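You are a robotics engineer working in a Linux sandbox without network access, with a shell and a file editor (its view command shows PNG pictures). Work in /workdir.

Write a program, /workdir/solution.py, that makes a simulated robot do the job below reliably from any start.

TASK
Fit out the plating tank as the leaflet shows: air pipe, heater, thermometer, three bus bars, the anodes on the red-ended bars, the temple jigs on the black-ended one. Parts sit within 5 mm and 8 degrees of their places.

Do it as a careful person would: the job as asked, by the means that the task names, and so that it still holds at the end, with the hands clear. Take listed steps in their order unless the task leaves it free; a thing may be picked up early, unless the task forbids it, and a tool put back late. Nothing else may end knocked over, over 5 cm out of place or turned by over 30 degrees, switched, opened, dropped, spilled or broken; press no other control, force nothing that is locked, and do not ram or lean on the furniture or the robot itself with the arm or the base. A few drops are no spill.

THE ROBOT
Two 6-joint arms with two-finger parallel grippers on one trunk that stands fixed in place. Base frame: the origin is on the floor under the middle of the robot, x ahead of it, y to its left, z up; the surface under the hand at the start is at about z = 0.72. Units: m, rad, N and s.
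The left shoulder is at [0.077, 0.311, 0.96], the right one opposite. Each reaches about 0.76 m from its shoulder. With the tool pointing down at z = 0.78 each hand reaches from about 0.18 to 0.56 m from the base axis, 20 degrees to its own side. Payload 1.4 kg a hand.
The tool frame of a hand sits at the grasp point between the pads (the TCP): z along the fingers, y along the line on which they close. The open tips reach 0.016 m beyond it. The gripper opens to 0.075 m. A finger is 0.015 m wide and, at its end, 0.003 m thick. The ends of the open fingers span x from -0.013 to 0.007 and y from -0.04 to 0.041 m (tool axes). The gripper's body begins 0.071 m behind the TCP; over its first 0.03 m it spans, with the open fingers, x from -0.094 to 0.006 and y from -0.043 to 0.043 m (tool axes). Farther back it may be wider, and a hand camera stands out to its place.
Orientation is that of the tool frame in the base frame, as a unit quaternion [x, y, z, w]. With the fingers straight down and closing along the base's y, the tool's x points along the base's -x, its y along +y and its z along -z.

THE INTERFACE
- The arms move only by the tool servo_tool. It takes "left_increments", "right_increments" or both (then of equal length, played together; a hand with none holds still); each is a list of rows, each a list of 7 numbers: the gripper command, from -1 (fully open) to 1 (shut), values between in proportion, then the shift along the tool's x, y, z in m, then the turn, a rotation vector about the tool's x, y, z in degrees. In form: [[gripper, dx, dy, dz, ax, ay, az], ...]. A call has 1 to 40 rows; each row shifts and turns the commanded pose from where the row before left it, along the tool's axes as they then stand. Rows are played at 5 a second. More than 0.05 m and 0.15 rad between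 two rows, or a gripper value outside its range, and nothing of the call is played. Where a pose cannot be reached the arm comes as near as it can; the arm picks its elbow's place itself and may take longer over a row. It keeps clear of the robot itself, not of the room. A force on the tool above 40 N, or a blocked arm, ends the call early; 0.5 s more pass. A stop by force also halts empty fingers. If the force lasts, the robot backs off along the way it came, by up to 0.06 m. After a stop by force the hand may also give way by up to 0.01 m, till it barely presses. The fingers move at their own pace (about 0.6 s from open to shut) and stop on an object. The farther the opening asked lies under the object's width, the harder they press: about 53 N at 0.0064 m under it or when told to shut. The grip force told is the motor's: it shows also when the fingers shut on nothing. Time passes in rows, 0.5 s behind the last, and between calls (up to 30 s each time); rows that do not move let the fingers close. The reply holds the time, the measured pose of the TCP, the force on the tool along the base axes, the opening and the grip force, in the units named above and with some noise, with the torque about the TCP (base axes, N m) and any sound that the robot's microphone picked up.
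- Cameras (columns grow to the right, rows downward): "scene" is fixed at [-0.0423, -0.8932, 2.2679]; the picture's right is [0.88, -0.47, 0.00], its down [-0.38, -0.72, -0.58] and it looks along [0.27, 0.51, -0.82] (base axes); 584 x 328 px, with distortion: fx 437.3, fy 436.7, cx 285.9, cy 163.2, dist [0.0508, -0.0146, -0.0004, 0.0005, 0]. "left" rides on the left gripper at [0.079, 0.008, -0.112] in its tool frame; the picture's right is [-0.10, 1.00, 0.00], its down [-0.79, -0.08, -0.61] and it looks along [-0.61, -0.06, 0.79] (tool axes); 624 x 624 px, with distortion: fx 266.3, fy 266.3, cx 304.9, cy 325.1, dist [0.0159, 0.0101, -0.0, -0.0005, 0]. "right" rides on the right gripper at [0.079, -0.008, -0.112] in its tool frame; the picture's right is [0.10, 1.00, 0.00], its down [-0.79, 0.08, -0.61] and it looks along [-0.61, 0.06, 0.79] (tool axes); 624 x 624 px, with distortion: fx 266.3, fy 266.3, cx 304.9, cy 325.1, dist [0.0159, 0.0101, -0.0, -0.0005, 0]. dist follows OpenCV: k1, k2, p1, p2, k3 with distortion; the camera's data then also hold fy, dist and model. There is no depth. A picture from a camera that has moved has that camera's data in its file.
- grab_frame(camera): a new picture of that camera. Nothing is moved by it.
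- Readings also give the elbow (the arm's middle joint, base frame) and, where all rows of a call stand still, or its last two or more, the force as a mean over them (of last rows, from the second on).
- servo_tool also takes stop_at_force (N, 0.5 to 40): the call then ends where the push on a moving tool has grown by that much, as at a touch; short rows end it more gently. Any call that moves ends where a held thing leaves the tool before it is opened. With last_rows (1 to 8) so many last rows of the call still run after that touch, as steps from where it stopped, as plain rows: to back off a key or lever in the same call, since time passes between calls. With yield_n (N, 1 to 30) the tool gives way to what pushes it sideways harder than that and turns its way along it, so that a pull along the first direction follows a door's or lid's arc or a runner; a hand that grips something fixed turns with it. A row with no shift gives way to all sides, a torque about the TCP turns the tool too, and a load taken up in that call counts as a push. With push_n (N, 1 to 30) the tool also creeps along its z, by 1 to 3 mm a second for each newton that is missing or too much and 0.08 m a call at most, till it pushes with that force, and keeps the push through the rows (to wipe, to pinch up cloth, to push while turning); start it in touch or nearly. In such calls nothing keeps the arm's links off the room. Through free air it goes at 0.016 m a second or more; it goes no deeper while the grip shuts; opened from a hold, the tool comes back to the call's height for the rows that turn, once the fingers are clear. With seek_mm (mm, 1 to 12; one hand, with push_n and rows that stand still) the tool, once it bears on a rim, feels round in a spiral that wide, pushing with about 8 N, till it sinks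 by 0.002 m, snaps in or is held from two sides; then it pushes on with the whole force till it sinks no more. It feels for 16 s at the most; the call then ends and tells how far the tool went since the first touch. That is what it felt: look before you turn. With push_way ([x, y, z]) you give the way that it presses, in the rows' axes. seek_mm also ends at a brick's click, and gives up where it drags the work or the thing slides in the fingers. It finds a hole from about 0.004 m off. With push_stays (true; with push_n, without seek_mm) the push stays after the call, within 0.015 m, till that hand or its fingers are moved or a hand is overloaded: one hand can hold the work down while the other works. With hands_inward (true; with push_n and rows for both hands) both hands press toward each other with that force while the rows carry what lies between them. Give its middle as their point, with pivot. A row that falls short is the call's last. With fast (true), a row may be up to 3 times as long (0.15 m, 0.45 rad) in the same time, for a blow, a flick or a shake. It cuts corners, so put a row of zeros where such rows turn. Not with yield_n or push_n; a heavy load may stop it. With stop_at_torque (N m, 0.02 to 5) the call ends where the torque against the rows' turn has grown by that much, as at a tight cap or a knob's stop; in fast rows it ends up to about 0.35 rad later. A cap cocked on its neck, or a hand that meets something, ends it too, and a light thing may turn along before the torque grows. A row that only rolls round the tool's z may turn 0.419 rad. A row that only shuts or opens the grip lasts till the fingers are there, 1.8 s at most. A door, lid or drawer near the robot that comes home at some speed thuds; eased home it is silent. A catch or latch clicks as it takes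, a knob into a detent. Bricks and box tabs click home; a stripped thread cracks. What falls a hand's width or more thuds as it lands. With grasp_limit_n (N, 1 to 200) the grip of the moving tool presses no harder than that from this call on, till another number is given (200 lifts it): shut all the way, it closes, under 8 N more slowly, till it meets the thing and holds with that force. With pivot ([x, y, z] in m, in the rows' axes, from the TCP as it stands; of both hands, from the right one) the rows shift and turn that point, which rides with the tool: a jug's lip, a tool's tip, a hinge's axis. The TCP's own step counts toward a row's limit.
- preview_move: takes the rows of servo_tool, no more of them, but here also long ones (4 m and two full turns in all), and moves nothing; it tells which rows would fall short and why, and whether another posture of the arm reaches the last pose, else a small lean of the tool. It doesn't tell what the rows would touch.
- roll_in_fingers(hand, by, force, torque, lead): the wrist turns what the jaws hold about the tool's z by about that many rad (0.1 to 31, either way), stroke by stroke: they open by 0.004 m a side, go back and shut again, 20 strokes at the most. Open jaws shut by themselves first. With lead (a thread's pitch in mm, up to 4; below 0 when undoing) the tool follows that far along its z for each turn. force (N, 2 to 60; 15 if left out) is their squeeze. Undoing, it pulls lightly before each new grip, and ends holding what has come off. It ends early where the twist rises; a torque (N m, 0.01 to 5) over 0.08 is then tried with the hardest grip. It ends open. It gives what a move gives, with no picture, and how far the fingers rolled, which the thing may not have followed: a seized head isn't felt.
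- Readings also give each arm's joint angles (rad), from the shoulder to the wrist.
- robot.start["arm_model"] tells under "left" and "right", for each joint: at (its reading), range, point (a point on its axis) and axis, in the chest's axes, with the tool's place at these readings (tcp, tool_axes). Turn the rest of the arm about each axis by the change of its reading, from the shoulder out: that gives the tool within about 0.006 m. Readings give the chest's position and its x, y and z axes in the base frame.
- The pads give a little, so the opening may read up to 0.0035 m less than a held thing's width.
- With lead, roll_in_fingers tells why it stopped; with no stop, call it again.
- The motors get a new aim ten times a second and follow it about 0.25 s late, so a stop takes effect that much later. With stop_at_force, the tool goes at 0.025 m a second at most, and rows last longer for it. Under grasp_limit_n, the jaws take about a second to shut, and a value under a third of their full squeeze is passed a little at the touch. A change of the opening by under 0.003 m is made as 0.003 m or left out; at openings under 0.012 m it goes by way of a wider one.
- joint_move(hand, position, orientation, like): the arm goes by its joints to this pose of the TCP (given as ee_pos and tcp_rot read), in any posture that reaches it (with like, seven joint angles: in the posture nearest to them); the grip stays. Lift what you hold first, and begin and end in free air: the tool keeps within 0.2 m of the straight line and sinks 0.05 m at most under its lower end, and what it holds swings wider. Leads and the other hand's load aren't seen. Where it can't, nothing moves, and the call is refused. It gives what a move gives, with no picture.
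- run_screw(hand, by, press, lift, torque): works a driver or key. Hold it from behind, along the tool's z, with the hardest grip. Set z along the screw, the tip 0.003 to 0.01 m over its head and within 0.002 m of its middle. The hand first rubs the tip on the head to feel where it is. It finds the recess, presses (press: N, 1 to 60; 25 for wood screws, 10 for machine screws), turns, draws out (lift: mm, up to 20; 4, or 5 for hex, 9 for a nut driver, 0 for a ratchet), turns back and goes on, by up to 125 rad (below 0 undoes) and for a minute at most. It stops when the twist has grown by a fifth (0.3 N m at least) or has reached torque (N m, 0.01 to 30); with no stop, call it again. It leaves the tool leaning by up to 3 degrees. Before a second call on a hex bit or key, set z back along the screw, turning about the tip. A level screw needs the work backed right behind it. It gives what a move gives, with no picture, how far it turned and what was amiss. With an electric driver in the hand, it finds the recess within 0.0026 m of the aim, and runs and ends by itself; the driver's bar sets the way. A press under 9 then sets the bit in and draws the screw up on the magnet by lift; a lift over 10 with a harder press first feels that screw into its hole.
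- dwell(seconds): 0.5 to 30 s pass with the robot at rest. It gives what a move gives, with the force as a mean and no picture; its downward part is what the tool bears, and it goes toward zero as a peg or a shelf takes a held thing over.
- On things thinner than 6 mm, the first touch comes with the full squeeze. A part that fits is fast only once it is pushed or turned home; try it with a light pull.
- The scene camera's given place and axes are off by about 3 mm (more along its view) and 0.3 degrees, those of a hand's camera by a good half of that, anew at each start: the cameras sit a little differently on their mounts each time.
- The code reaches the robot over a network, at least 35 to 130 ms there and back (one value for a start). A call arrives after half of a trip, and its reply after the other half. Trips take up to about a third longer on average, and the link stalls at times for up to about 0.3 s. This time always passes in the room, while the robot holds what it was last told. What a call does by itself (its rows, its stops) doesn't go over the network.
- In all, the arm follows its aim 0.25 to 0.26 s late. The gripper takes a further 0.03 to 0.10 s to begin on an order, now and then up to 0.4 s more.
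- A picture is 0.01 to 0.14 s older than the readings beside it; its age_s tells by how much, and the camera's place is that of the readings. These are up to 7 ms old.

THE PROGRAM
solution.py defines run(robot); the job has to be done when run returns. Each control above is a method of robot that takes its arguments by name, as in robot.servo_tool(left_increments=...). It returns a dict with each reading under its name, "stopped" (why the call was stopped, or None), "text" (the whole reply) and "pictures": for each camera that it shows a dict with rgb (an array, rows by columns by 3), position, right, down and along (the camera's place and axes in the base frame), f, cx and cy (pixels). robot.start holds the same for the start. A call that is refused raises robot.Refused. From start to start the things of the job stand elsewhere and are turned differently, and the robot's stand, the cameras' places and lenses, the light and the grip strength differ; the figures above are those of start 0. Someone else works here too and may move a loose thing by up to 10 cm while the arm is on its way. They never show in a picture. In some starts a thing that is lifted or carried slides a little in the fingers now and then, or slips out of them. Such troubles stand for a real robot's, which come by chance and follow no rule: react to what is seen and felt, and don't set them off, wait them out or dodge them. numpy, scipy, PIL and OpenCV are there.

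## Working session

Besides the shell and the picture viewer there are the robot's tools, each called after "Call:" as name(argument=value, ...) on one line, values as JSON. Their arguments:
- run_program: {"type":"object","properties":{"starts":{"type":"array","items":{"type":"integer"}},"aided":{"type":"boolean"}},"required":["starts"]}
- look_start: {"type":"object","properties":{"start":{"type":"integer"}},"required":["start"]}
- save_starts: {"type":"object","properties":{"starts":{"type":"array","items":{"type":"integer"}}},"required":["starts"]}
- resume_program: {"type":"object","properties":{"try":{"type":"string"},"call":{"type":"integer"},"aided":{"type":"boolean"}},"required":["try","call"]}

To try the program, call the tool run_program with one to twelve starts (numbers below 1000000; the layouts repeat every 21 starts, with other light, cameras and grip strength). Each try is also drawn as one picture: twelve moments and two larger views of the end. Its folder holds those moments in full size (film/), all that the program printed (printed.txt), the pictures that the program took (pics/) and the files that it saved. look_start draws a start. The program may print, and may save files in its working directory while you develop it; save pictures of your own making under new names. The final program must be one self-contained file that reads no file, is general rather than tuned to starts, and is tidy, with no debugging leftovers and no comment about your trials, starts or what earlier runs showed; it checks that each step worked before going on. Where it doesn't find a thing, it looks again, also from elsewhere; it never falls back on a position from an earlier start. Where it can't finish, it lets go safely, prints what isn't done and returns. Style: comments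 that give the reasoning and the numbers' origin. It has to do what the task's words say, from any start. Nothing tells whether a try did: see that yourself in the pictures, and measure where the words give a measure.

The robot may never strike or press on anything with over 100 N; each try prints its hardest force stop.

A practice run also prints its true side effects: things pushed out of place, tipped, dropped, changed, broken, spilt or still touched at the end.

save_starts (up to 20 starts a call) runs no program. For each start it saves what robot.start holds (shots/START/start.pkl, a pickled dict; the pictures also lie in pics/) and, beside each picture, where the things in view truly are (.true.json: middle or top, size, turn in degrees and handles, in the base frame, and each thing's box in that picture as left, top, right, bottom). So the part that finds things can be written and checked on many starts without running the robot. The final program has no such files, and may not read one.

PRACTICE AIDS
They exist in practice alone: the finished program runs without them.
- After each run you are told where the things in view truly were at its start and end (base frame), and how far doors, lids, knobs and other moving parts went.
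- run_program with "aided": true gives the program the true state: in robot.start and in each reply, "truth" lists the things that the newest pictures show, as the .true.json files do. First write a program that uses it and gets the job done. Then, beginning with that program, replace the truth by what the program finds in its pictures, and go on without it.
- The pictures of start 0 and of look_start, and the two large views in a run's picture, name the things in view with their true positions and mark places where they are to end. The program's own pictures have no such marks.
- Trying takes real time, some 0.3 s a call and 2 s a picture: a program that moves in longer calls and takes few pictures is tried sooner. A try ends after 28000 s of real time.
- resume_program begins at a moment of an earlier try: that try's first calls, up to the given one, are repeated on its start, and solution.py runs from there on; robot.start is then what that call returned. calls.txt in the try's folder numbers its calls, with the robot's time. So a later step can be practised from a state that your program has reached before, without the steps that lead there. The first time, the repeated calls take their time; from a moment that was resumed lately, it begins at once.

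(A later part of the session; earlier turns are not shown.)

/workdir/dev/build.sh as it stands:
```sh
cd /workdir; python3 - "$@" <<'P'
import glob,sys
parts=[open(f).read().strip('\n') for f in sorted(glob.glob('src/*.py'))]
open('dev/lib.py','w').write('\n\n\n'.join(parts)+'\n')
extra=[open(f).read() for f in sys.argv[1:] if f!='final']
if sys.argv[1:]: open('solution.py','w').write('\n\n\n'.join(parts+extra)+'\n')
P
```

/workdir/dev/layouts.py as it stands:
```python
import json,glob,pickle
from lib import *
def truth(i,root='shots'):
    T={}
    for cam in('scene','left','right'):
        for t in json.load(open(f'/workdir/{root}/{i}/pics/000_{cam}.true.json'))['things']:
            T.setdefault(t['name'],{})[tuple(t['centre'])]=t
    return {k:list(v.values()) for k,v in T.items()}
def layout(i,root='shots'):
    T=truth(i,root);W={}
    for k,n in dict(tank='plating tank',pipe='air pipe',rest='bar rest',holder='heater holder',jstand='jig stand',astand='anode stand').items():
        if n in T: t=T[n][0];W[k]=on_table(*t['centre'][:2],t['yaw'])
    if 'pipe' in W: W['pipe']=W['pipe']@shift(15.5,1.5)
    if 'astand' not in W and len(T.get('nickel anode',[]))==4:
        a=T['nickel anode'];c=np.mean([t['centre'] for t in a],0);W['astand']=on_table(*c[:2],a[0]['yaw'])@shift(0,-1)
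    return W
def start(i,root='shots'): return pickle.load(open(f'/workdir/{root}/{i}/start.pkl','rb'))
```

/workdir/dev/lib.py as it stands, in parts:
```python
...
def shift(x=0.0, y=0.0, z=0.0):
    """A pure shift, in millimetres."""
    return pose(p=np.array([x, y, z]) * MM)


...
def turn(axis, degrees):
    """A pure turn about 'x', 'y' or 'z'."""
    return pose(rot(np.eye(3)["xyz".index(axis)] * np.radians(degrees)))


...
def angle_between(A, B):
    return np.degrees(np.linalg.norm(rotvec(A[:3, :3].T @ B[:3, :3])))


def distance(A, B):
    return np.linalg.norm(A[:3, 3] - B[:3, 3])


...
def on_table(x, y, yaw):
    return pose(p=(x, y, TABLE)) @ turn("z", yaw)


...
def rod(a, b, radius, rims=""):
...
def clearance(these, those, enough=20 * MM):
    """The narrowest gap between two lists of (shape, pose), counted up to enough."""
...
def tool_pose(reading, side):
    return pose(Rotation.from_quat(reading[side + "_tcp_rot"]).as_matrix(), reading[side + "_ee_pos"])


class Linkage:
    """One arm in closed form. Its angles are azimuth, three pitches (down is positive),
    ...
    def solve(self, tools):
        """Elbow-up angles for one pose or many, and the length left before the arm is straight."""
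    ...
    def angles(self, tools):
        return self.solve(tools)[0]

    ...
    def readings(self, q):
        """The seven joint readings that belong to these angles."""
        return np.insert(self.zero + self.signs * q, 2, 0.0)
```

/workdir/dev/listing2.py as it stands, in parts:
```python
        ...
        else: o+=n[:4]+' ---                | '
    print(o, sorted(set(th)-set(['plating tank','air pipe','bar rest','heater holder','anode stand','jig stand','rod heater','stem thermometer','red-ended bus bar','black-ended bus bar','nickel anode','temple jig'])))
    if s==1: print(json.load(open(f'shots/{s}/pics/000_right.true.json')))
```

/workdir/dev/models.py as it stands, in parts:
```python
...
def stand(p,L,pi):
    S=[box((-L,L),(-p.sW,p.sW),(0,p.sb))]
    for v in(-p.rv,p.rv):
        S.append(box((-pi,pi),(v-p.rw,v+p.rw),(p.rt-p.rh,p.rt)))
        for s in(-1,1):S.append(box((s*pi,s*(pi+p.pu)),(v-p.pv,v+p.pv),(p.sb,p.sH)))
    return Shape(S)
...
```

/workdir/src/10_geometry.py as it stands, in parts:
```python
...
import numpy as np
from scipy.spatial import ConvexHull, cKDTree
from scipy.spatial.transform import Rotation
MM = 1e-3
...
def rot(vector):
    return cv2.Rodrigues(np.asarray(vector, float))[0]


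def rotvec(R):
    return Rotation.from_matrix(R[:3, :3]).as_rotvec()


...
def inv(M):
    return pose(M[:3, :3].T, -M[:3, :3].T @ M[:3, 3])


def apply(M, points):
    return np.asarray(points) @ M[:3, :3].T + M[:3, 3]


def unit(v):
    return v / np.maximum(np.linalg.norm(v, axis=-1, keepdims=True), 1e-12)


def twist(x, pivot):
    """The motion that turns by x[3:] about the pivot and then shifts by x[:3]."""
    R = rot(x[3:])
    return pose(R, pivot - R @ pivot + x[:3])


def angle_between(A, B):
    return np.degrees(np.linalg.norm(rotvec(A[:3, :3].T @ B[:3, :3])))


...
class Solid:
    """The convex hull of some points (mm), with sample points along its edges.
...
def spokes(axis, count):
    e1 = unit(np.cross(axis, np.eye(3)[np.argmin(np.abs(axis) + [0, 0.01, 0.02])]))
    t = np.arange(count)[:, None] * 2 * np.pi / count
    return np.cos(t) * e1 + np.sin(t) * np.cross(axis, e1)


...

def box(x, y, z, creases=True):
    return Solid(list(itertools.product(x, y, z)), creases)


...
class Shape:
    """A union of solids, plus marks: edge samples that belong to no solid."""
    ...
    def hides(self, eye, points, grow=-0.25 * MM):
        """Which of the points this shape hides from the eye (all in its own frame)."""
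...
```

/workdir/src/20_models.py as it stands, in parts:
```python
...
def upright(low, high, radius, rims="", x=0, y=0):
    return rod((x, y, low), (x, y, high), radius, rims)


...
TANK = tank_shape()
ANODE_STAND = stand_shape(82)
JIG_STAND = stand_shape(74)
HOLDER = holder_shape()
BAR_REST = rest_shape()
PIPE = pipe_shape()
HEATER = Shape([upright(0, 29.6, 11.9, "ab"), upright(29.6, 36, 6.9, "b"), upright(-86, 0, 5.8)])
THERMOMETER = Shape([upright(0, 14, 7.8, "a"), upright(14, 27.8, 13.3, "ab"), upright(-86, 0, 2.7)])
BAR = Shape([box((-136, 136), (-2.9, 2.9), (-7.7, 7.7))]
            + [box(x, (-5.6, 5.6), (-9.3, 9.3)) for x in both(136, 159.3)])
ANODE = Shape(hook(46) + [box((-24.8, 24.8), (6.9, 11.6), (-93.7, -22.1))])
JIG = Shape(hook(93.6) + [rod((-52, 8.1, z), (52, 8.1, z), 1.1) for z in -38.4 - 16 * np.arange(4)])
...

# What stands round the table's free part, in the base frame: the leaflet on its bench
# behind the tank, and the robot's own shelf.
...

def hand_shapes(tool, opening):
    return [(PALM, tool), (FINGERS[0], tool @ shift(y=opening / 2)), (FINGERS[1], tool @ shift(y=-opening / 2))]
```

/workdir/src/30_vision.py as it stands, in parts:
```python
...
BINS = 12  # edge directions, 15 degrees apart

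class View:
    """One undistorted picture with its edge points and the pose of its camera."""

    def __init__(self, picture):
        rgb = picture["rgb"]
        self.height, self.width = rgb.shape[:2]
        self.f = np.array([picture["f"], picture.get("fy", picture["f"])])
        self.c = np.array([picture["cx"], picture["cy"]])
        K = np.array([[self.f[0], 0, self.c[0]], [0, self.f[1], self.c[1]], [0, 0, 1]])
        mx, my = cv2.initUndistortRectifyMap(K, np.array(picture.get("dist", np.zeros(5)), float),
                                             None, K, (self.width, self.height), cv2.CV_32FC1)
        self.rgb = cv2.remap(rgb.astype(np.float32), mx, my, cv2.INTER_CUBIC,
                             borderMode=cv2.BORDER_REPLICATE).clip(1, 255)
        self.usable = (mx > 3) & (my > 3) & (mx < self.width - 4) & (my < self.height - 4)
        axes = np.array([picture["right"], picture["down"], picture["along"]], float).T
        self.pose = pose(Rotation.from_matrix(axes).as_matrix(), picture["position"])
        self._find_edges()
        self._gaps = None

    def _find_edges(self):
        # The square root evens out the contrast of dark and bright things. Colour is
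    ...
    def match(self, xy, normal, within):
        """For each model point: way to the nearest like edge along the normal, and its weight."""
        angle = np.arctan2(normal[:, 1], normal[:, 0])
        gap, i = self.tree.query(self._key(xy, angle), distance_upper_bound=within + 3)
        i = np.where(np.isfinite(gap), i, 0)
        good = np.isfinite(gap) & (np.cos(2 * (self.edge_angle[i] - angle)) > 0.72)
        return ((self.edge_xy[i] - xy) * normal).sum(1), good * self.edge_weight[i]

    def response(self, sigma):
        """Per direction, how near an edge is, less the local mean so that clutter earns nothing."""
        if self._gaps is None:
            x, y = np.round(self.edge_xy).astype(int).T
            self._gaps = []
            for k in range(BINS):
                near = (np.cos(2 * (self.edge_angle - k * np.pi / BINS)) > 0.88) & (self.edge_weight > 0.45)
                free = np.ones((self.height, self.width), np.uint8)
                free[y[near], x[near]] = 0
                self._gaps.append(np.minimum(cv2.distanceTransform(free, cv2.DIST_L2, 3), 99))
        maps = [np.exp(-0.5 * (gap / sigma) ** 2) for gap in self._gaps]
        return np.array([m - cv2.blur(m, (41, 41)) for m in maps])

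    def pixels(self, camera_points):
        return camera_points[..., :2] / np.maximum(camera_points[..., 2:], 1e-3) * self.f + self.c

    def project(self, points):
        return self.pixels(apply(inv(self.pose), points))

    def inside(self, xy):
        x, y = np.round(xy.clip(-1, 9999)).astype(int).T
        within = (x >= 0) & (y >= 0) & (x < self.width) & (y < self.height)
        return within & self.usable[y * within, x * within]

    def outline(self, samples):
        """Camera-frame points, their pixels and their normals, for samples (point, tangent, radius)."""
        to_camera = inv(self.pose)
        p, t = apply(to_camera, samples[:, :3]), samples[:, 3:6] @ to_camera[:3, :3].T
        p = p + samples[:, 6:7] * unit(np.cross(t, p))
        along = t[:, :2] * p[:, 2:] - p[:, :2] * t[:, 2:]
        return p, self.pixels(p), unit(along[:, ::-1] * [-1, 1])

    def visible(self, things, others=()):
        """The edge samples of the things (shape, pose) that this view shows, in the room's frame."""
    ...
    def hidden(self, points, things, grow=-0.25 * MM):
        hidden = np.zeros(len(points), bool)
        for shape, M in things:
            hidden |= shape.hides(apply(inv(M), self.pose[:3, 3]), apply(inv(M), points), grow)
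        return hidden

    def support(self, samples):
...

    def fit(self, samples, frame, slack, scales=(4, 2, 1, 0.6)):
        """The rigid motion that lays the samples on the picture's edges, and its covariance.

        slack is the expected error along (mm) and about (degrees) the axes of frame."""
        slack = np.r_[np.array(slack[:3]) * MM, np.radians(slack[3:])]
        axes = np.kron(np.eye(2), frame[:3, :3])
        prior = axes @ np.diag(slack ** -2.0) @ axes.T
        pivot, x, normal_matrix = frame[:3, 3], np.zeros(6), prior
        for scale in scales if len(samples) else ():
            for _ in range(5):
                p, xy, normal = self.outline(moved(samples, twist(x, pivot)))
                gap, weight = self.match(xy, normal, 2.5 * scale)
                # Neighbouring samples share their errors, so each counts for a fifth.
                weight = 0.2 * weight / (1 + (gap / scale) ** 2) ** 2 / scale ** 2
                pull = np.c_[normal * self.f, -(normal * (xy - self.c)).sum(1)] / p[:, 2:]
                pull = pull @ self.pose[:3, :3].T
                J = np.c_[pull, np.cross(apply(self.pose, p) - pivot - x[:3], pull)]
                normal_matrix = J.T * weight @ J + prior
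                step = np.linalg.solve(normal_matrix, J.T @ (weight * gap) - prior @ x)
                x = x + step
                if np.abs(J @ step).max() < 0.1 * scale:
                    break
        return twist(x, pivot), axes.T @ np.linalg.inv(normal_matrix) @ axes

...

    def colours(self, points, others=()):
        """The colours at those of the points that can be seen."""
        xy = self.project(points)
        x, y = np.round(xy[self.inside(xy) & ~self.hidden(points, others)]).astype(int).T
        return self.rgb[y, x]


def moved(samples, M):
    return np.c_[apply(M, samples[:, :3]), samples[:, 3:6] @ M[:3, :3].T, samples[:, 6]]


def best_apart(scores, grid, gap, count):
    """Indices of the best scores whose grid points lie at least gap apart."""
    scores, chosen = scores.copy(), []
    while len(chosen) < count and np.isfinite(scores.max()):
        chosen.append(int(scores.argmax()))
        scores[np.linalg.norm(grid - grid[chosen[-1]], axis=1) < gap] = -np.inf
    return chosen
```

View /workdir/v/a.png

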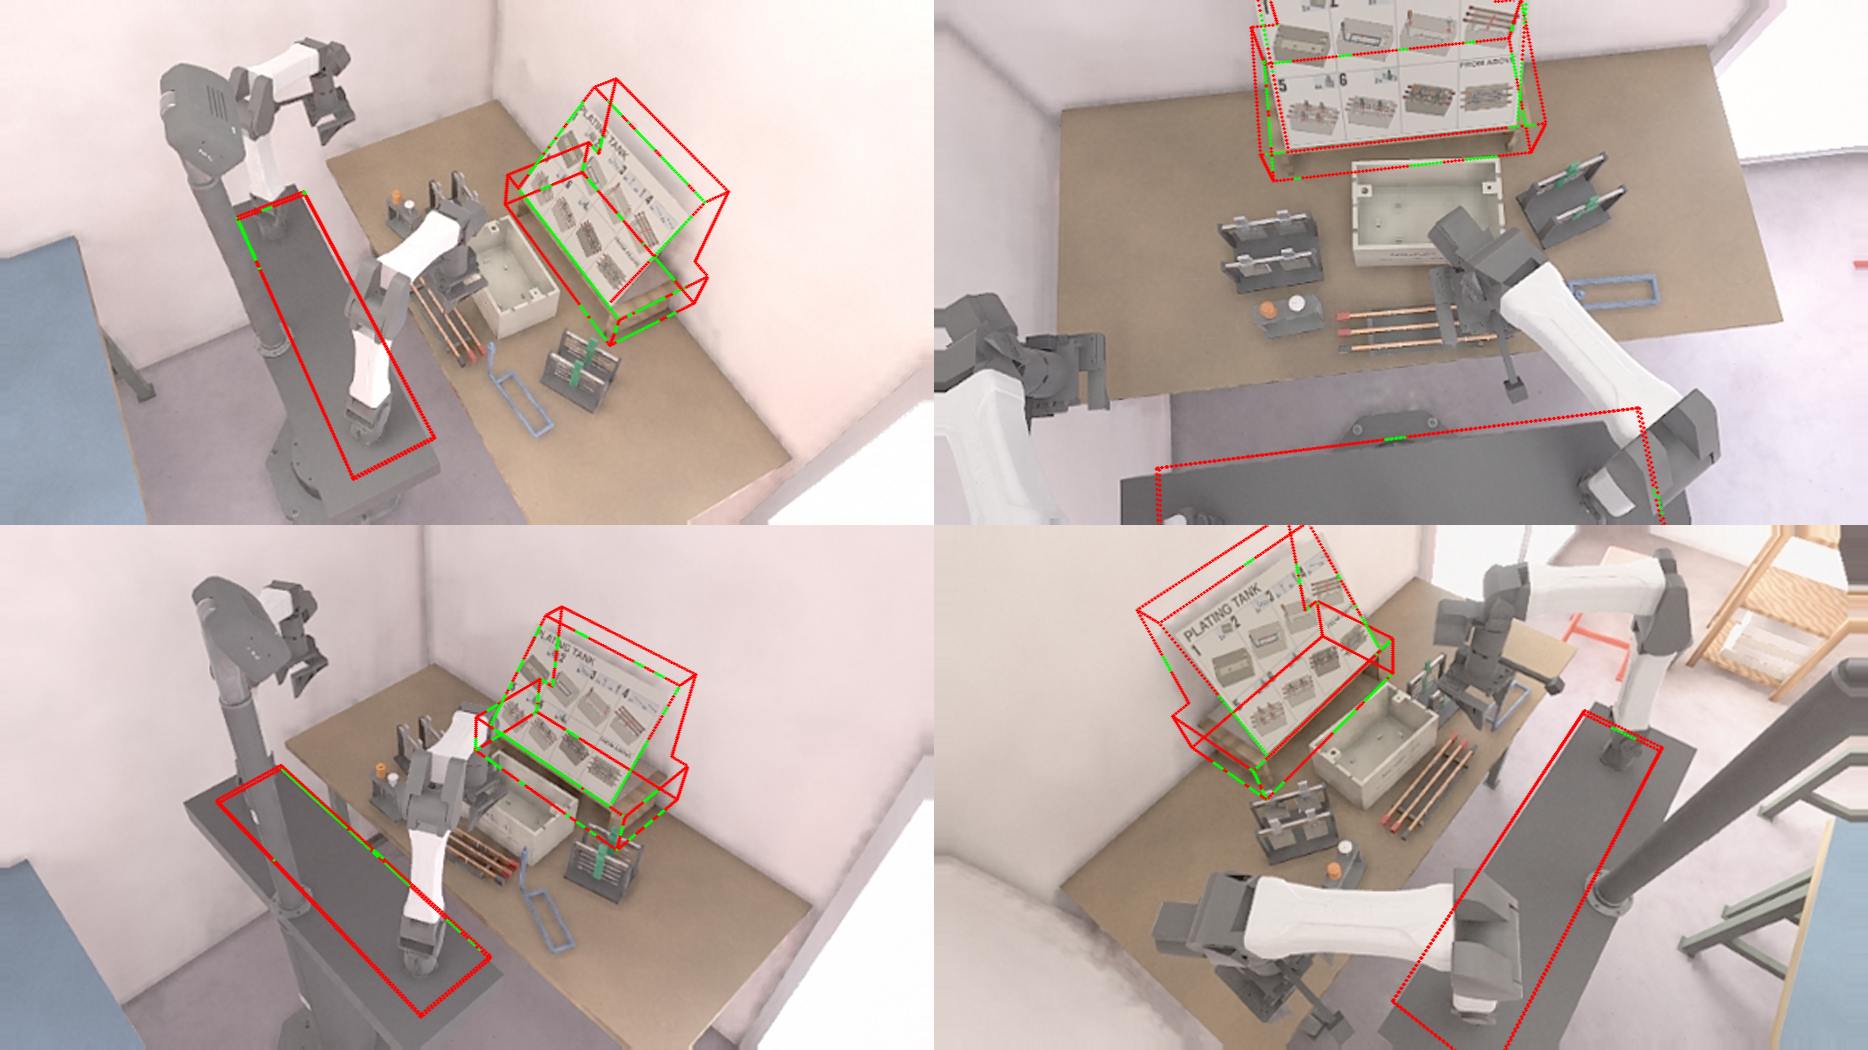

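```bash
cd /workdir; python3 - <<'P'
s=open('src/10_geometry.py').read()
a=s.index('def twist(x, pivot)');b=s.index('def angle_between')
s=s[:a]+'''def screw(x):
    """The pose reached by the small motion x = (shift, turn); for one motion or many."""
    v, w = x[..., :3], x[..., 3:]
    M = np.zeros(x.shape[:-1] + (4, 4))
    M[..., :3, :3], M[..., 3, 3] = Rotation.from_rotvec(w).as_matrix(), 1
    M[..., :3, 3] = v + np.cross(w, v / 2 + np.cross(w, v) / 6)
    return M


def adjoint(M):
    """The matrix that takes a small motion from M's own frame to the frame outside."""
    A = np.kron(np.eye(2), M[:3, :3])
    A[:3, 3:] = np.cross(M[:3, 3], M[:3, :3].T).T
    return A


def between(A, B, share):
    """The pose that share of the straight way from A to B."""
    D = inv(A) @ B
    return A @ pose(rot(share * rotvec(D)), share * D[:3, 3])


def slack(x, y, z, about_x, about_y, about_z):
    """Standard deviations of a pose, given in mm and degrees."""
    return np.r_[np.array([x, y, z]) * MM, np.radians([about_x, about_y, about_z])]


'''+s[b:]
s=s.replace('''def box(x, y, z, creases=True):''','''def ball(centre, radius):
    """Outline samples of a sphere: from any side, some of them make up its lower half."""
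    return [np.r_[np.array(centre) * MM, unit(e + [0, 0, rise]), radius * MM, np.zeros(6)]
            for rise in (-0.8, 0, 0.8) for e in spokes(np.array([0, 0, 1.0]), 6)]


def box(x, y, z, creases=True):''')
s=s.replace('''from scipy.spatial import ConvexHull''','''from scipy.linalg import block_diag
from scipy.spatial import ConvexHull''')
open('src/10_geometry.py','w').write(s)

s=open('src/20_models.py').read()
s=s.replace('''HEATER = Shape([upright(0, 29.6, 11.9, "ab"), upright(29.6, 36, 6.9, "b"), upright(-86, 0, 5.8)])
THERMOMETER = Shape([upright(0, 14, 7.8, "a"), upright(14, 27.8, 13.3, "ab"), upright(-86, 0, 2.7)])
''','''HEATER = Shape([upright(0, 29.6, 11.9, "ab"), upright(29.6, 36, 6.9, "b"), upright(-80, 0, 5.8)],
               ball((0, 0, -80), 5.8))
THERMOMETER = Shape([upright(0, 14, 7.8, "a"), upright(14, 27.8, 13.3, "ab"), upright(-83.3, 0, 2.7)],
                    ball((0, 0, -83.3), 2.7))
''')
a=s.index('# What stands round');b=s.index('def hand_shapes')
s=s[:a]+'''# The furniture, in the base frame: the table, the leaflet on its bench at the back, and
# the shelf that carries the robot's arms.
FURNITURE = Shape([box((280, 950), (-750, 600), (680, 720)), box((685, 950), (-320, 180), (720, 845)),
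                   Solid([(x, y, z) for y in (-290, 150) for x, z in ((690, 840), (950, 840), (885, 1110))]),
                   box((-50, 165), (-430, 430), (850, 895))])


'''+s[b:]
open('src/20_models.py','w').write(s)

s=open('src/30_vision.py').read()
a=s.index('    def fit(self');b=s.index('    def colours')
s=s[:a]+'''    def slopes(self, samples, frame):
        """Pixels and normals of the samples, and their gain along the normal per small motion of frame."""
        p, xy, normal = self.outline(samples)
        to_frame = inv(frame) @ self.pose
        pull = np.c_[normal * self.f, -(normal * (xy - self.c)).sum(1)] / p[:, 2:] @ to_frame[:3, :3].T
        return xy, normal, np.c_[pull, np.cross(apply(to_frame, p), pull)]

    def fit(self, samples, frame, spread, x, scale):
        """The motion of frame that lays the samples on edges, and its covariance.

        spread is the motion's covariance beforehand, x a guess good to scale pixels."""
        prior, local = np.linalg.inv(spread), moved(samples, inv(frame))
        for scale in [s for s in (6, 3, 1.5) if s < 2 * scale] + [0.7]:
            for _ in range(5):
                M = frame @ screw(x)
                xy, normal, J = self.slopes(moved(local, M), M)
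                gap, weight = self.match(xy, normal, 2.5 * scale)
                # Neighbouring samples share their errors, so each counts for a fifth.
                weight = 0.2 * weight / (1 + (gap / scale) ** 2) ** 2 / scale ** 2
                information = J.T * weight @ J + prior
                step = np.linalg.solve(information, J.T @ (weight * gap) - prior @ x)
                x = x + step
                if np.abs(J @ step).max() < 0.1 * scale:
                    break
        return x, np.linalg.inv(information)

    def guesses(self, samples, frame, spread, count, budget=6000):
        """The likeliest motions of frame as (score, motion, pixels to which it is good).

        They come from a grid over 2.5 standard deviations, laid out along the motions
        that show most in the picture and as fine as the budget allows."""
        J, root = self.slopes(samples, frame)[2], np.linalg.cholesky(spread)
        gains, axes = np.linalg.eigh(root.T @ J.T @ J @ root / len(J))
        gains, step = np.sqrt(gains.clip(1e-9)), 2.0
        if gains.max() < 1.2:
            return [(0.0, np.zeros(6), 1.5)]
        while np.prod(2 * (2.5 * gains // step) + 1) > 2 * budget:
            step *= 1.4
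        grid = np.stack(np.meshgrid(*[np.arange(-n, n + 1) for n in 2.5 * gains // step]), -1).reshape(-1, 6)
        grid = grid[np.linalg.norm(grid * step / gains, axis=1) < 2.7]
        motions = grid * step / gains @ (root @ axes).T
        scores = self.scores(moved(samples, inv(frame)), frame @ screw(motions), self.response(0.6 * step))
        return [(scores[i], motions[i], 0.7 * step) for i in best_apart(scores, grid, 2.5, count)]

    def scores(self, samples, poses, maps):
        """For many poses at once, how well a thing's samples meet edges."""
        samples = samples[::len(samples) // 150 + 1]
        p = self.outline(moved(samples, poses[len(poses) // 2]))[0]
        p = apply(inv(poses[len(poses) // 2]) @ self.pose, p)
        ends = np.vstack([p, p + MM * samples[:, 3:6]])
        ends = np.c_[ends, np.ones(len(ends))].T.astype(np.float32)
        lens = np.array([[self.f[0], 0, self.c[0]], [0, self.f[1], self.c[1]], [0, 0, 1]]) @ inv(self.pose)[:3]
        result, n = [], len(p)
        for batch in np.array_split((lens @ poses).astype(np.float32), len(poses) // 500 + 1):
            x, y, z = (batch.reshape(-1, 4) @ ends).reshape(len(batch), 3, -1).transpose(1, 0, 2)
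            x, y = x / z.clip(1e-3), y / z.clip(1e-3)
            k = np.rint(np.arctan2(x[:, n:] - x[:, :n], y[:, :n] - y[:, n:]) * (BINS / np.pi)).astype(int) % BINS
            x, y = (np.rint(a[:, :n].clip(0, size - 1)).astype(int) for a, size in ((x, self.width), (y, self.height)))
            result.append(maps[k, y, x].mean(1))
        return np.concatenate(result)

'''+s[b:]
s=s.replace('''        self._gaps = None

''','''        self._gaps, self._maps = None, {}

''')
s=s.replace('''        maps = [np.exp(-0.5 * (gap / sigma) ** 2) for gap in self._gaps]
        return np.array([m - cv2.blur(m, (41, 41)) for m in maps])
''','''        if sigma not in self._maps:
            maps = [np.exp(np.float32(-0.5 / sigma ** 2) * gap * gap) for gap in self._gaps]
            self._maps[sigma] = np.array([(m - cv2.blur(m, (41, 41))) * self.usable for m in maps])
        return self._maps[sigma]
''')
s=s.replace("self._gaps.append(np.minimum(cv2.distanceTransform(free, cv2.DIST_L2, 3), 99))","self._gaps.append(np.minimum(cv2.distanceTransform(free, cv2.DIST_L2, 3), 99))")
s=s.replace('''        for shape, M in things:
            hidden |= shape.hides(apply(inv(M), self.pose[:3, 3]), apply(inv(M), points), grow)
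        return hidden
''','''        eye = self.pose[:3, 3]
        ways = unit(points - eye)
        for shape, M in things:
            centre = apply(M, shape.centre) - eye
            ahead = np.maximum(ways @ centre, 0)
            near = ~hidden & (centre @ centre - ahead ** 2 < shape.size ** 2)
            if near.any():
                hidden[near] = shape.hides(apply(inv(M), eye), apply(inv(M), points[near]), grow)
        return hidden
''')
open('src/30_vision.py','w').write(s)
P
cat > src/50_belief.py <<'P'
# --------------------------------------------------------------------- belief
#
# The hands lie millimetres and degrees from where the motors say, and the fits are to a
# millimetre. So one Kalman filter holds all that is uncertain: each arm's errors, the
# camera mounts, and the pose of every thing relative to whatever carries it. A picture
# measures a thing relative to a camera and so corrects everything between the two.

class Belief:
    def __init__(self):
        self.cov, self.frames = np.zeros((0, 0)), []

    def enrol(self, frame, sigmas):
        first = len(self.cov)
        self.cov = block_diag(self.cov, np.diag(sigmas ** 2))
        self.frames.append(frame)
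        return slice(first, len(self.cov))

    def spread(self, J):
        return J @ self.cov @ J.T

    def update(self, J, spread, change, narrowed):
        """Learn that J @ error, with covariance spread so far, is change with covariance narrowed."""
        gain = np.linalg.solve(spread, J @ self.cov).T
        self.cov = self.cov - gain @ (spread - narrowed) @ gain.T
        self.cov = (self.cov + self.cov.T) / 2
        for frame in self.frames:
            frame.correct(gain[frame.slot] @ change)

    def fade(self, slot, keep, sigmas):
        """Keep that share of what is known about these errors, and add fresh ones."""
        scale, fresh = np.ones(len(self.cov)), np.zeros(len(self.cov))
        scale[slot], fresh[slot] = keep, sigmas ** 2
        self.cov = self.cov * scale * scale[:, None] + np.diag(fresh)

    def save(self):
        return self.cov, [frame.value for frame in self.frames]

    def restore(self, saved):
        self.cov = saved[0]
        for frame, value in zip(self.frames, saved[1]):
            frame.value = value


class Frame:
    """An uncertain pose (its value) relative to a parent frame, or to the base."""

    def __init__(self, belief, parent, value, sigmas):
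        self.belief, self.parent, self.value = belief, parent, value
        self.slot = belief.enrol(self, sigmas)

    @property
    def pose(self):
        return self.parent.pose @ self.value if self.parent else self.value

    def jacobian(self):
        """How this frame moves in the base frame with each error that the belief holds."""
        J = self.parent.jacobian() if self.parent else np.zeros((6, len(self.belief.cov)))
        J[:, self.slot] = adjoint(self.pose)
        return J

    def relative_to(self, other):
        """The same, for its motion against another frame and in its own axes."""
        return adjoint(inv(self.pose)) @ (self.jacobian() - (other.jacobian() if other else 0))

    def correct(self, error):
        self.value = self.value @ screw(error)

    def loosen(self, sigmas):
        """It may have moved a little."""
        self.belief.fade(self.slot, 1, sigmas)

    def assume(self, parent, value, sigmas):
        """Forget all about it and start from a guess."""
        self.parent, self.value = parent, value
        self.belief.fade(self.slot, 0, sigmas)

    def hand_to(self, parent, sigmas):
        """From now on it rides on another frame; it may have moved a little in the change."""
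        change = np.eye(len(self.belief.cov))
        change[self.slot] = self.relative_to(parent)
        self.belief.cov = self.belief.spread(change)
        self.parent, self.value = parent, inv(parent.pose) @ self.pose if parent else self.pose
        self.loosen(sigmas)


class Links(Frame):
    """The tool's pose as the links really stand. Its value is a list of joint errors (rad):
    fixed offsets, give under gravity, and a rest that changes as each joint moves."""

    OFFSET = np.array([0.02, 0.025, 0.025, 0.03, 0.03, 0.03])
    GIVE = np.array([1e-6, 0.004, 0.004, 0.015, 0.015, 0.015])  # per N m
    REST = np.array([0.003, 0.0015, 0.002, 0.003, 0.003, 0.003])

    def __init__(self, belief, base, linkage):
        super().__init__(belief, base, np.zeros(18), np.r_[self.OFFSET, self.GIVE, self.REST])
        self.linkage, self.q = linkage, linkage.at_start
        self._terms, self._cached = self.terms(self.q), (None, None, None)

    def terms(self, q):
        # Rough masses (kg) at elbow, wrist and gripper: their scale is learned with the give.
        tool, points, axes = self.linkage.chain(q)
        torque = np.zeros(6)
        for place, mass, joints in ((points[2], 1.0, 2), (points[3], 0.6, 3), (points[4], 0.6, 4),
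                                    (apply(tool, (-0.044, 0, -0.09)), 0.7, 6)):
            torque[:joints] += (np.cross(place - points, (0, 0, -9.8 * mass)) * axes).sum(1)[:joints]
        return np.hstack([np.eye(6), np.diag(torque), np.eye(6)])

    def read(self, q):
        """Take new motor angles. Play is taken up within about a degree of travel."""
        keep = np.exp(-np.abs(q - self.q) / 0.02)
        self.q, self._terms = q, self.terms(q)
        self.shake(keep)

    def shake(self, keep):
        self.value = np.r_[self.value[:12], keep * self.value[12:]]
        self.belief.fade(slice(self.slot.stop - 6, self.slot.stop), keep, self.REST * np.sqrt(1 - keep ** 2))

    def chain(self):
        if self._cached[0] is not self.value or self._cached[1] is not self.q:
            self._cached = self.value, self.q, self.linkage.chain(self.q + self._terms @ self.value)
        return self._cached[2]

    @property
    def pose(self):
        return self.parent.pose @ self.chain()[0]

    def jacobian(self):
        _, points, axes = self.chain()
        J = self.parent.jacobian()
        J[:, self.slot] = adjoint(self.parent.pose) @ np.c_[np.cross(points, axes), axes].T @ self._terms
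        return J

    def correct(self, error):
        self.value = self.value + error

    def motors_for(self, tool):
        """The motor angles that put the links at this pose."""
        q = self.linkage.angles(inv(self.parent.pose) @ tool)
        return q - self.terms(q - self._terms @ self.value) @ self.value
P
bash dev/build.sh
```

```text
(no output)
```

```bash
cd /workdir; cat > src/55_arm.py <<'P'
# ------------------------------------------------------------------- the arms

class Trouble(Exception):
    """A step did not go as planned."""


class Arm:
    """Moves one hand to true poses, as far as the belief knows the arm's errors."""

    def __init__(self, robot, belief, side):
        self.robot, self.side = robot, side
        self.linkage = Linkage(robot.start, side)
        base = Frame(belief, None, np.eye(4), slack(2, 2, 2, 0.2, 0.2, 0.2))
        self.links = Links(belief, base, self.linkage)
        self.hand = Frame(belief, self.links, np.eye(4), slack(0.5, 0.5, 0.5, 0.2, 0.2, 0.2))
        self.read = self.command = self.linkage.tool(self.linkage.at_start)
        self.mount = inv(self.read) @ camera_pose(robot.start["pictures"][side])
        self.camera = Frame(belief, self.hand, self.mount, slack(1, 1, 1.5, 0.2, 0.2, 0.2))
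        self.grip, self.opening = -1.0, robot.start[side + "_grip_width"] / MM
        self.in_step = False  # whether self.command is exactly the robot's own commanded pose
        self.held = None

    def shapes(self):
        """Hand and arm as they stand now."""
        _, points, axes = self.links.chain()
        limbs = [(LIMB, pose(np.c_[way, axes[1], np.cross(way, axes[1])], a))
                 for a, way in zip(points[1:3], unit(np.diff(points[1:4], axis=0)))]
        return hand_shapes(self.hand.pose, self.opening) + limbs

    def note(self, reply):
        self.read, self.opening = tool_pose(reply, self.side), reply[self.side + "_grip_width"] / MM
        self.links.read(self.linkage.angles(self.read))

    def picture(self):
        # A picture's pose has more digits than a reading, so it serves as the reading.
        view = View(self.robot.grab_frame(camera=self.side)["pictures"][self.side])
        self.read = view.pose @ inv(self.mount)
        self.links.read(self.linkage.angles(self.read))
        return view

    def reading_for(self, tool):
        """What the motors read when the hand truly has this pose."""
        return self.linkage.tool(self.links.motors_for(tool @ inv(self.hand.value)))

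    def jump(self, reading):
        """Go by the joints. Afterwards the commanded pose is known exactly."""
        self.robot.joint_move(hand=self.side, position=reading[:3, 3].tolist(),
                              orientation=Rotation.from_matrix(reading[:3, :3]).as_quat().tolist(),
                              like=self.linkage.readings(self.linkage.angles(reading)).tolist())
        self.command, self.in_step = reading, True
        self.wait()

    def wait(self, seconds=0.5):
        self.note(self.robot.dwell(seconds=seconds))

    def play(self, commands, pace=25, touch=None):
        """Command these poses in turn, at pace mm a row. False if the robot stopped short."""
        way = [self.command]
        for goal in commands:
            start = way[-1]
            count = int(max(distance(start, goal) / MM, 4 * angle_between(start, goal)) / pace) + 1
            way += [between(start, goal, k / count) for k in range(1, count + 1)]
        options = {"stop_at_force": touch} if touch else {}
        for first in range(0, len(way) - 1, 40):
            stretch = way[first:first + 41]
            steps = [inv(A) @ B for A, B in zip(stretch, stretch[1:])]
            rows = [[self.grip, *D[:3, 3].tolist(), *np.degrees(rotvec(D)).tolist()] for D in steps]
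            reply = self.robot.servo_tool(**{self.side + "_increments": rows}, **options)
            self.note(reply)
            if reply["stopped"]:
                # The robot leaves its command on the way, as far along as the tool got.
                fine = [between(A, B, s) for A, B in zip(stretch, stretch[1:]) for s in np.linspace(0, 1, 20)]
                self.command, self.in_step = min(fine, key=lambda M: distance(M, self.read)), False
                return False
            self.command = stretch[-1]
        return True

    def go(self, tools, **options):
        """Straight from pose to pose."""
        return self.play([self.reading_for(tool) for tool in tools], **options)

    def advance(self, tool, **options):
        """A short move that keeps what settle has found out about the command's offset."""
        return self.play([self.reading_for(tool) @ inv(self.read) @ self.command], **options)

    def settle(self, tool, points, within):
        """Bring these points of the hand to within so many mm of where they are at that pose.

        Friction leaves the arm some millimetres off its command. Adding the whole miss
        to the command makes it hunt; a good half of it converges."""
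        goal = self.reading_for(tool)
        for _ in range(10):
            if np.linalg.norm(apply(goal, points) - apply(self.read, points), axis=1).max() < within * MM:
                return True
            command = between(self.read, goal, 0.6) @ inv(self.read) @ self.command
            if distance(command, self.read) > 9 * MM and distance(command, goal) > 7 * MM:
                break  # something holds it back, and more would only press harder
            if not self.play([command]):
                break
        return False

    def relax(self):
        """Stop pressing."""
        self.play([self.read])

    def open_to(self, width):
        """Set the fingers; 0 shuts them with full force."""
        self.grip = float(np.clip(1 - width / 37.5, -1, 1))
        self.play([self.command] * 2)
P
cat > src/60_scene.py <<'P'
# ------------------------------------------------------------ what stands where

ON_TABLE = slack(15, 15, 0.3, 0.1, 0.1, 5)
FEWEST_SAMPLES = 20
# A thing that is where the fit puts it shows about 0.7 of its edges; chance gives 0.25.
SEEN = 0.42


class Thing(Frame):
    def __init__(self, belief, name, shape, parent=None, value=None, sigmas=ON_TABLE):
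        super().__init__(belief, parent, np.eye(4) if value is None else value, sigmas)
        self.name, self.shape, self.lost = name, shape, parent is None

    @property
    def located(self):
        return not self.lost and (not isinstance(self.parent, Thing) or self.parent.located)


class Scene:
    """The things on the table, and the means to find and measure them in pictures."""

    def __init__(self, belief, arms):
        self.belief, self.arms, self.things = belief, arms, []
        self.tank = self.add("tank", TANK)
        self.rest = self.add("bar rest", BAR_REST)
        self.anode_stand = self.add("anode stand", ANODE_STAND)
        self.jig_stand = self.add("jig stand", JIG_STAND)
        self.holder = self.add("heater holder", HOLDER)
        self.fixtures = list(self.things)
        self.pipe = self.add("air pipe", PIPE)
        in_hole, on_rail = slack(0.5, 0.5, 0.3, 1, 1, 0.1), slack(2, 0.6, 0.3, 1, 0.3, 1)
        self.heater = self.add("heater", HEATER, self.holder, shift(-25, 0, 103.7), in_hole)
        self.thermometer = self.add("thermometer", THERMOMETER, self.holder, shift(25, 0, 103.7), in_hole)
        self.bars = [self.add("bus bar", BAR, self.rest, shift(0, y, 20), slack(2, 0.7, 0.3, 1, 0.1, 0.3))
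                     for y in (30, 0, -30)]
        self.anodes = [self.add("anode", ANODE, self.anode_stand, shift(x, y, 117.7) @ turn("x", -3.7), on_rail)
                       for y in (-35, 35) for x in (37, -37)]
        self.jigs = [self.add("jig", JIG, self.jig_stand, shift(0, y, 117.7) @ turn("x", -1.5), on_rail)
                     for y in (-35, 35)]

    def add(self, *description):
        self.things.append(Thing(self.belief, *description))
        return self.things[-1]

    def with_load(self, thing):
        return [t for t in self.things if t is thing or t.parent is thing and not t.lost]

    def shapes(self, without=()):
        return [(t.shape, t.pose) for t in self.things if t.located and t not in without]

    def edges(self, view, camera, group):
        """The edge samples of these things that the camera should see."""
        view.pose = camera.pose
        others = self.shapes(group) + [s for arm in self.arms for s in arm.shapes()]
        return view.visible([(t.shape, t.pose) for t in group], others)

    def spread(self, camera, thing):
        """How the thing's pose against the camera hangs on the belief's errors, and its covariance.

        The added slack stands for the errors of the models themselves."""
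        J = thing.relative_to(camera)
        return J, self.belief.spread(J) + np.diag(slack(0.15, 0.15, 0.15, 0.07, 0.07, 0.07) ** 2)

    def observe(self, view, camera, thing, group=None, needed=SEEN):
        """Measure a thing in a picture and correct the belief by it.

        Returns the share of its edges that were found: if that is less than needed, the
        belief stays as it was. None means that too little of it is in sight."""
        group = group or [thing]
        samples = self.edges(view, camera, group)
        if len(samples) < FEWEST_SAMPLES:
            return None
        J, spread = self.spread(camera, thing)
        before, frame, eye, results = self.belief.save(), thing.pose, view.pose, []
        for _, guess, scale in view.guesses(samples, frame, spread, 4):
            view.pose = eye
            x, narrowed = view.fit(samples, frame, spread, guess, scale)
            surprise = x @ np.linalg.solve(spread, x)
            fitted = moved(samples, frame @ screw(x) @ inv(frame))
            if np.abs(view.project(fitted[:, :3]) - view.project(samples[:, :3])).max() < 4:
                self.belief.update(J, spread, x, narrowed)
            else:  # so far off that other edges are in sight now: fit once more from there
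                self.belief.update(J, spread, x, spread)
                fitted, there = self.edges(view, camera, group), thing.pose
                J_there, spread_there = self.spread(camera, thing)
                x, narrowed = view.fit(fitted, there, spread_there, np.zeros(6), 1)
                self.belief.update(J_there, spread_there, x, narrowed)
                fitted = moved(fitted, there @ screw(x) @ inv(there))
            support = view.support(fitted) * min(1, 2 * len(fitted) / len(samples))
            results.append((support - 0.004 * surprise, support, self.belief.save()))
            self.belief.restore(before)
        _, support, after = max(results, key=lambda result: result[0])
        if support >= needed:
            self.belief.restore(after)
        view.pose = camera.pose
        return support

    def anchor(self, view, camera):
        """Measure every fixture in sight, the best seen first. Returns their supports."""
        known = [t for t in self.fixtures if t.located]
        counts = {t: len(self.edges(view, camera, [t])) for t in known}
        return {t: self.observe(view, camera, t) for t in sorted(known, key=counts.get, reverse=True)
                if counts[t] > 60}

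    def search(self, view, camera, thing, seeds, cell):
        """Look for a thing standing on the table, in cells of this spread round the seed poses."""
        before, was_lost, group = self.belief.save(), thing.lost, self.with_load(thing)
        view.pose = camera.pose
        others = self.shapes(group)
        blinds = others + [s for arm in self.arms for s in arm.shapes()]
        layout = [(t.shape, inv(thing.pose) @ t.pose) for t in group]
        candidates = []
        for seed in seeds:
            if not view.inside(view.project(apply(seed, [thing.shape.centre])))[0]:
                continue
            samples = view.visible([(shape, seed @ M) for shape, M in layout], blinds)
            if len(samples) > 3 * FEWEST_SAMPLES:
                candidates += [(score * len(samples) ** 0.25, seed @ screw(x))
                               for score, x, _ in view.guesses(samples, seed, np.diag(cell ** 2), 2, 1500)]
        tried, best = [], (0, before)
        for _, M in sorted(candidates, key=lambda candidate: -candidate[0]):
            if len(tried) == 5 or best[0] > 0.65:
                break
            if any(distance(M, other) < 10 * MM and angle_between(M, other) < 8 for other in tried):
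                continue
            if clearance([(thing.shape, M)], others) < -8 * MM:
                continue
            tried.append(M)
            thing.assume(None, M, ON_TABLE / [3, 3, 1, 1, 1, 2])
            thing.lost = False
            support = self.observe(view, camera, thing, group) or 0
            best = max(best, (support, self.belief.save()), key=lambda result: result[0])
            self.belief.restore(before)
        found = best[0] > 0.5
        self.belief.restore(best[1] if found else before)
        thing.lost = was_lost and not found
        return best[0]

    def search_table(self, view, camera, thing):
        """Anywhere within reach, turned up to 50 degrees either way from facing the robot."""
        seeds = [on_table(x, y, yaw) for x in (0.36, 0.48, 0.6) for y in np.arange(-0.54, 0.45, 0.12)
                 for yaw in (-123, -90, -57)]
        return self.search(view, camera, thing, seeds, slack(36, 36, 0.1, 0.1, 0.1, 10))
P
python3 - <<'P'
s=open('/workdir/src/30_vision.py').read()
s=s.replace('''class View:
''','''def camera_pose(picture):
    axes = np.array([picture["right"], picture["down"], picture["along"]], float).T
    return pose(Rotation.from_matrix(axes).as_matrix(), picture["position"])


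class View:
''')
s=s.replace('''        axes = np.array([picture["right"], picture["down"], picture["along"]], float).T
        self.pose = pose(Rotation.from_matrix(axes).as_matrix(), picture["position"])
''','''        self.pose = camera_pose(picture)
''')
open('/workdir/src/30_vision.py','w').write(s)
s=open('/workdir/src/20_models.py').read()
s=s.replace('''
# The furniture''','''LIMB = Shape([rod((-20, 0, 0), (280, 0, 0), 38)])  # upper arm or forearm

# The furniture''')
s=s.rstrip('\n')+'''


def hand_at(point, azimuth, tilt):
    """The tool at a point (mm), its fingers leaning from straight down toward the azimuth.

    The fingers close level, and the camera is on the side that they point away from."""
    return shift(*point) @ turn("z", azimuth) @ turn("y", 180 - tilt)
'''
open('/workdir/src/20_models.py','w').write(s)
P
cat > dev/rec.py <<'P'
import pickle as _pk, time as _time, traceback as _tb
class Recorder:
    def __init__(s,robot):
        s._r=robot;s.start=robot.start;s.Refused=robot.Refused;s._f=open('log.pkl','wb');_pk.dump(robot.start,s._f);s.n=0;s.last=robot.start
    def __getattr__(s,name):
        def call(**k):
            s.n+=1
            try:r=getattr(s._r,name)(**k)
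            except s.Refused as e:
                _pk.dump((name,k,str(e)),s._f);s._f.flush();raise
            o=dict(r)
            if o.get('pictures'):o['pictures']={c:dict(p,rgb=cv2.imencode('.png',p['rgb'],[cv2.IMWRITE_PNG_COMPRESSION,1])[1]) for c,p in o['pictures'].items()}
            _pk.dump((name,k,o),s._f);s._f.flush();s.last=r
            return r
        return call
P
cat > dev/x_survey.py <<'P'
def run(robot):
    robot=Recorder(robot);belief=Belief();arms=[Arm(robot,belief,s) for s in('left','right')]
    L,R=arms
    P={L:[hand_at((370,220,1050),0,12),hand_at((430,100,1030),-25,25),hand_at((440,230,960),-10,40),hand_at((510,160,1020),-85,50),hand_at((300,420,1030),0,0)],
       R:[hand_at((370,-250,1050),0,12),hand_at((430,-130,1020),25,25),hand_at((450,-330,960),5,40),hand_at((400,-80,920),90,35),hand_at((540,-100,960),0,45),hand_at((300,-420,1030),0,0)]}
    L.jump(P[L][-1]);R.jump(P[R][-1])
    robot.grab_frame(camera='scene')
    for a in arms:
        for G in P[a]:
            a.jump(G);a.wait();robot.grab_frame(camera=a.side)
P
bash dev/build.sh dev/rec.py dev/x_survey.py; python3 -c "
import sys;sys.path.insert(0,'dev')
from layouts import *
print(hand_at((0,0,0),0,0).round(2),hand_at((0,0,0),0,30).round(2))
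"
```

```text
[[-1.  0.  0.  0.]
 [ 0.  1.  0.  0.]
 [-0.  0. -1.  0.]
 [ 0.  0.  0.  1.]] [[-0.87  0.    0.5   0.  ]
 [ 0.    1.    0.    0.  ]
 [-0.5   0.   -0.87  0.  ]
 [ 0.    0.    0.    1.  ]]
```

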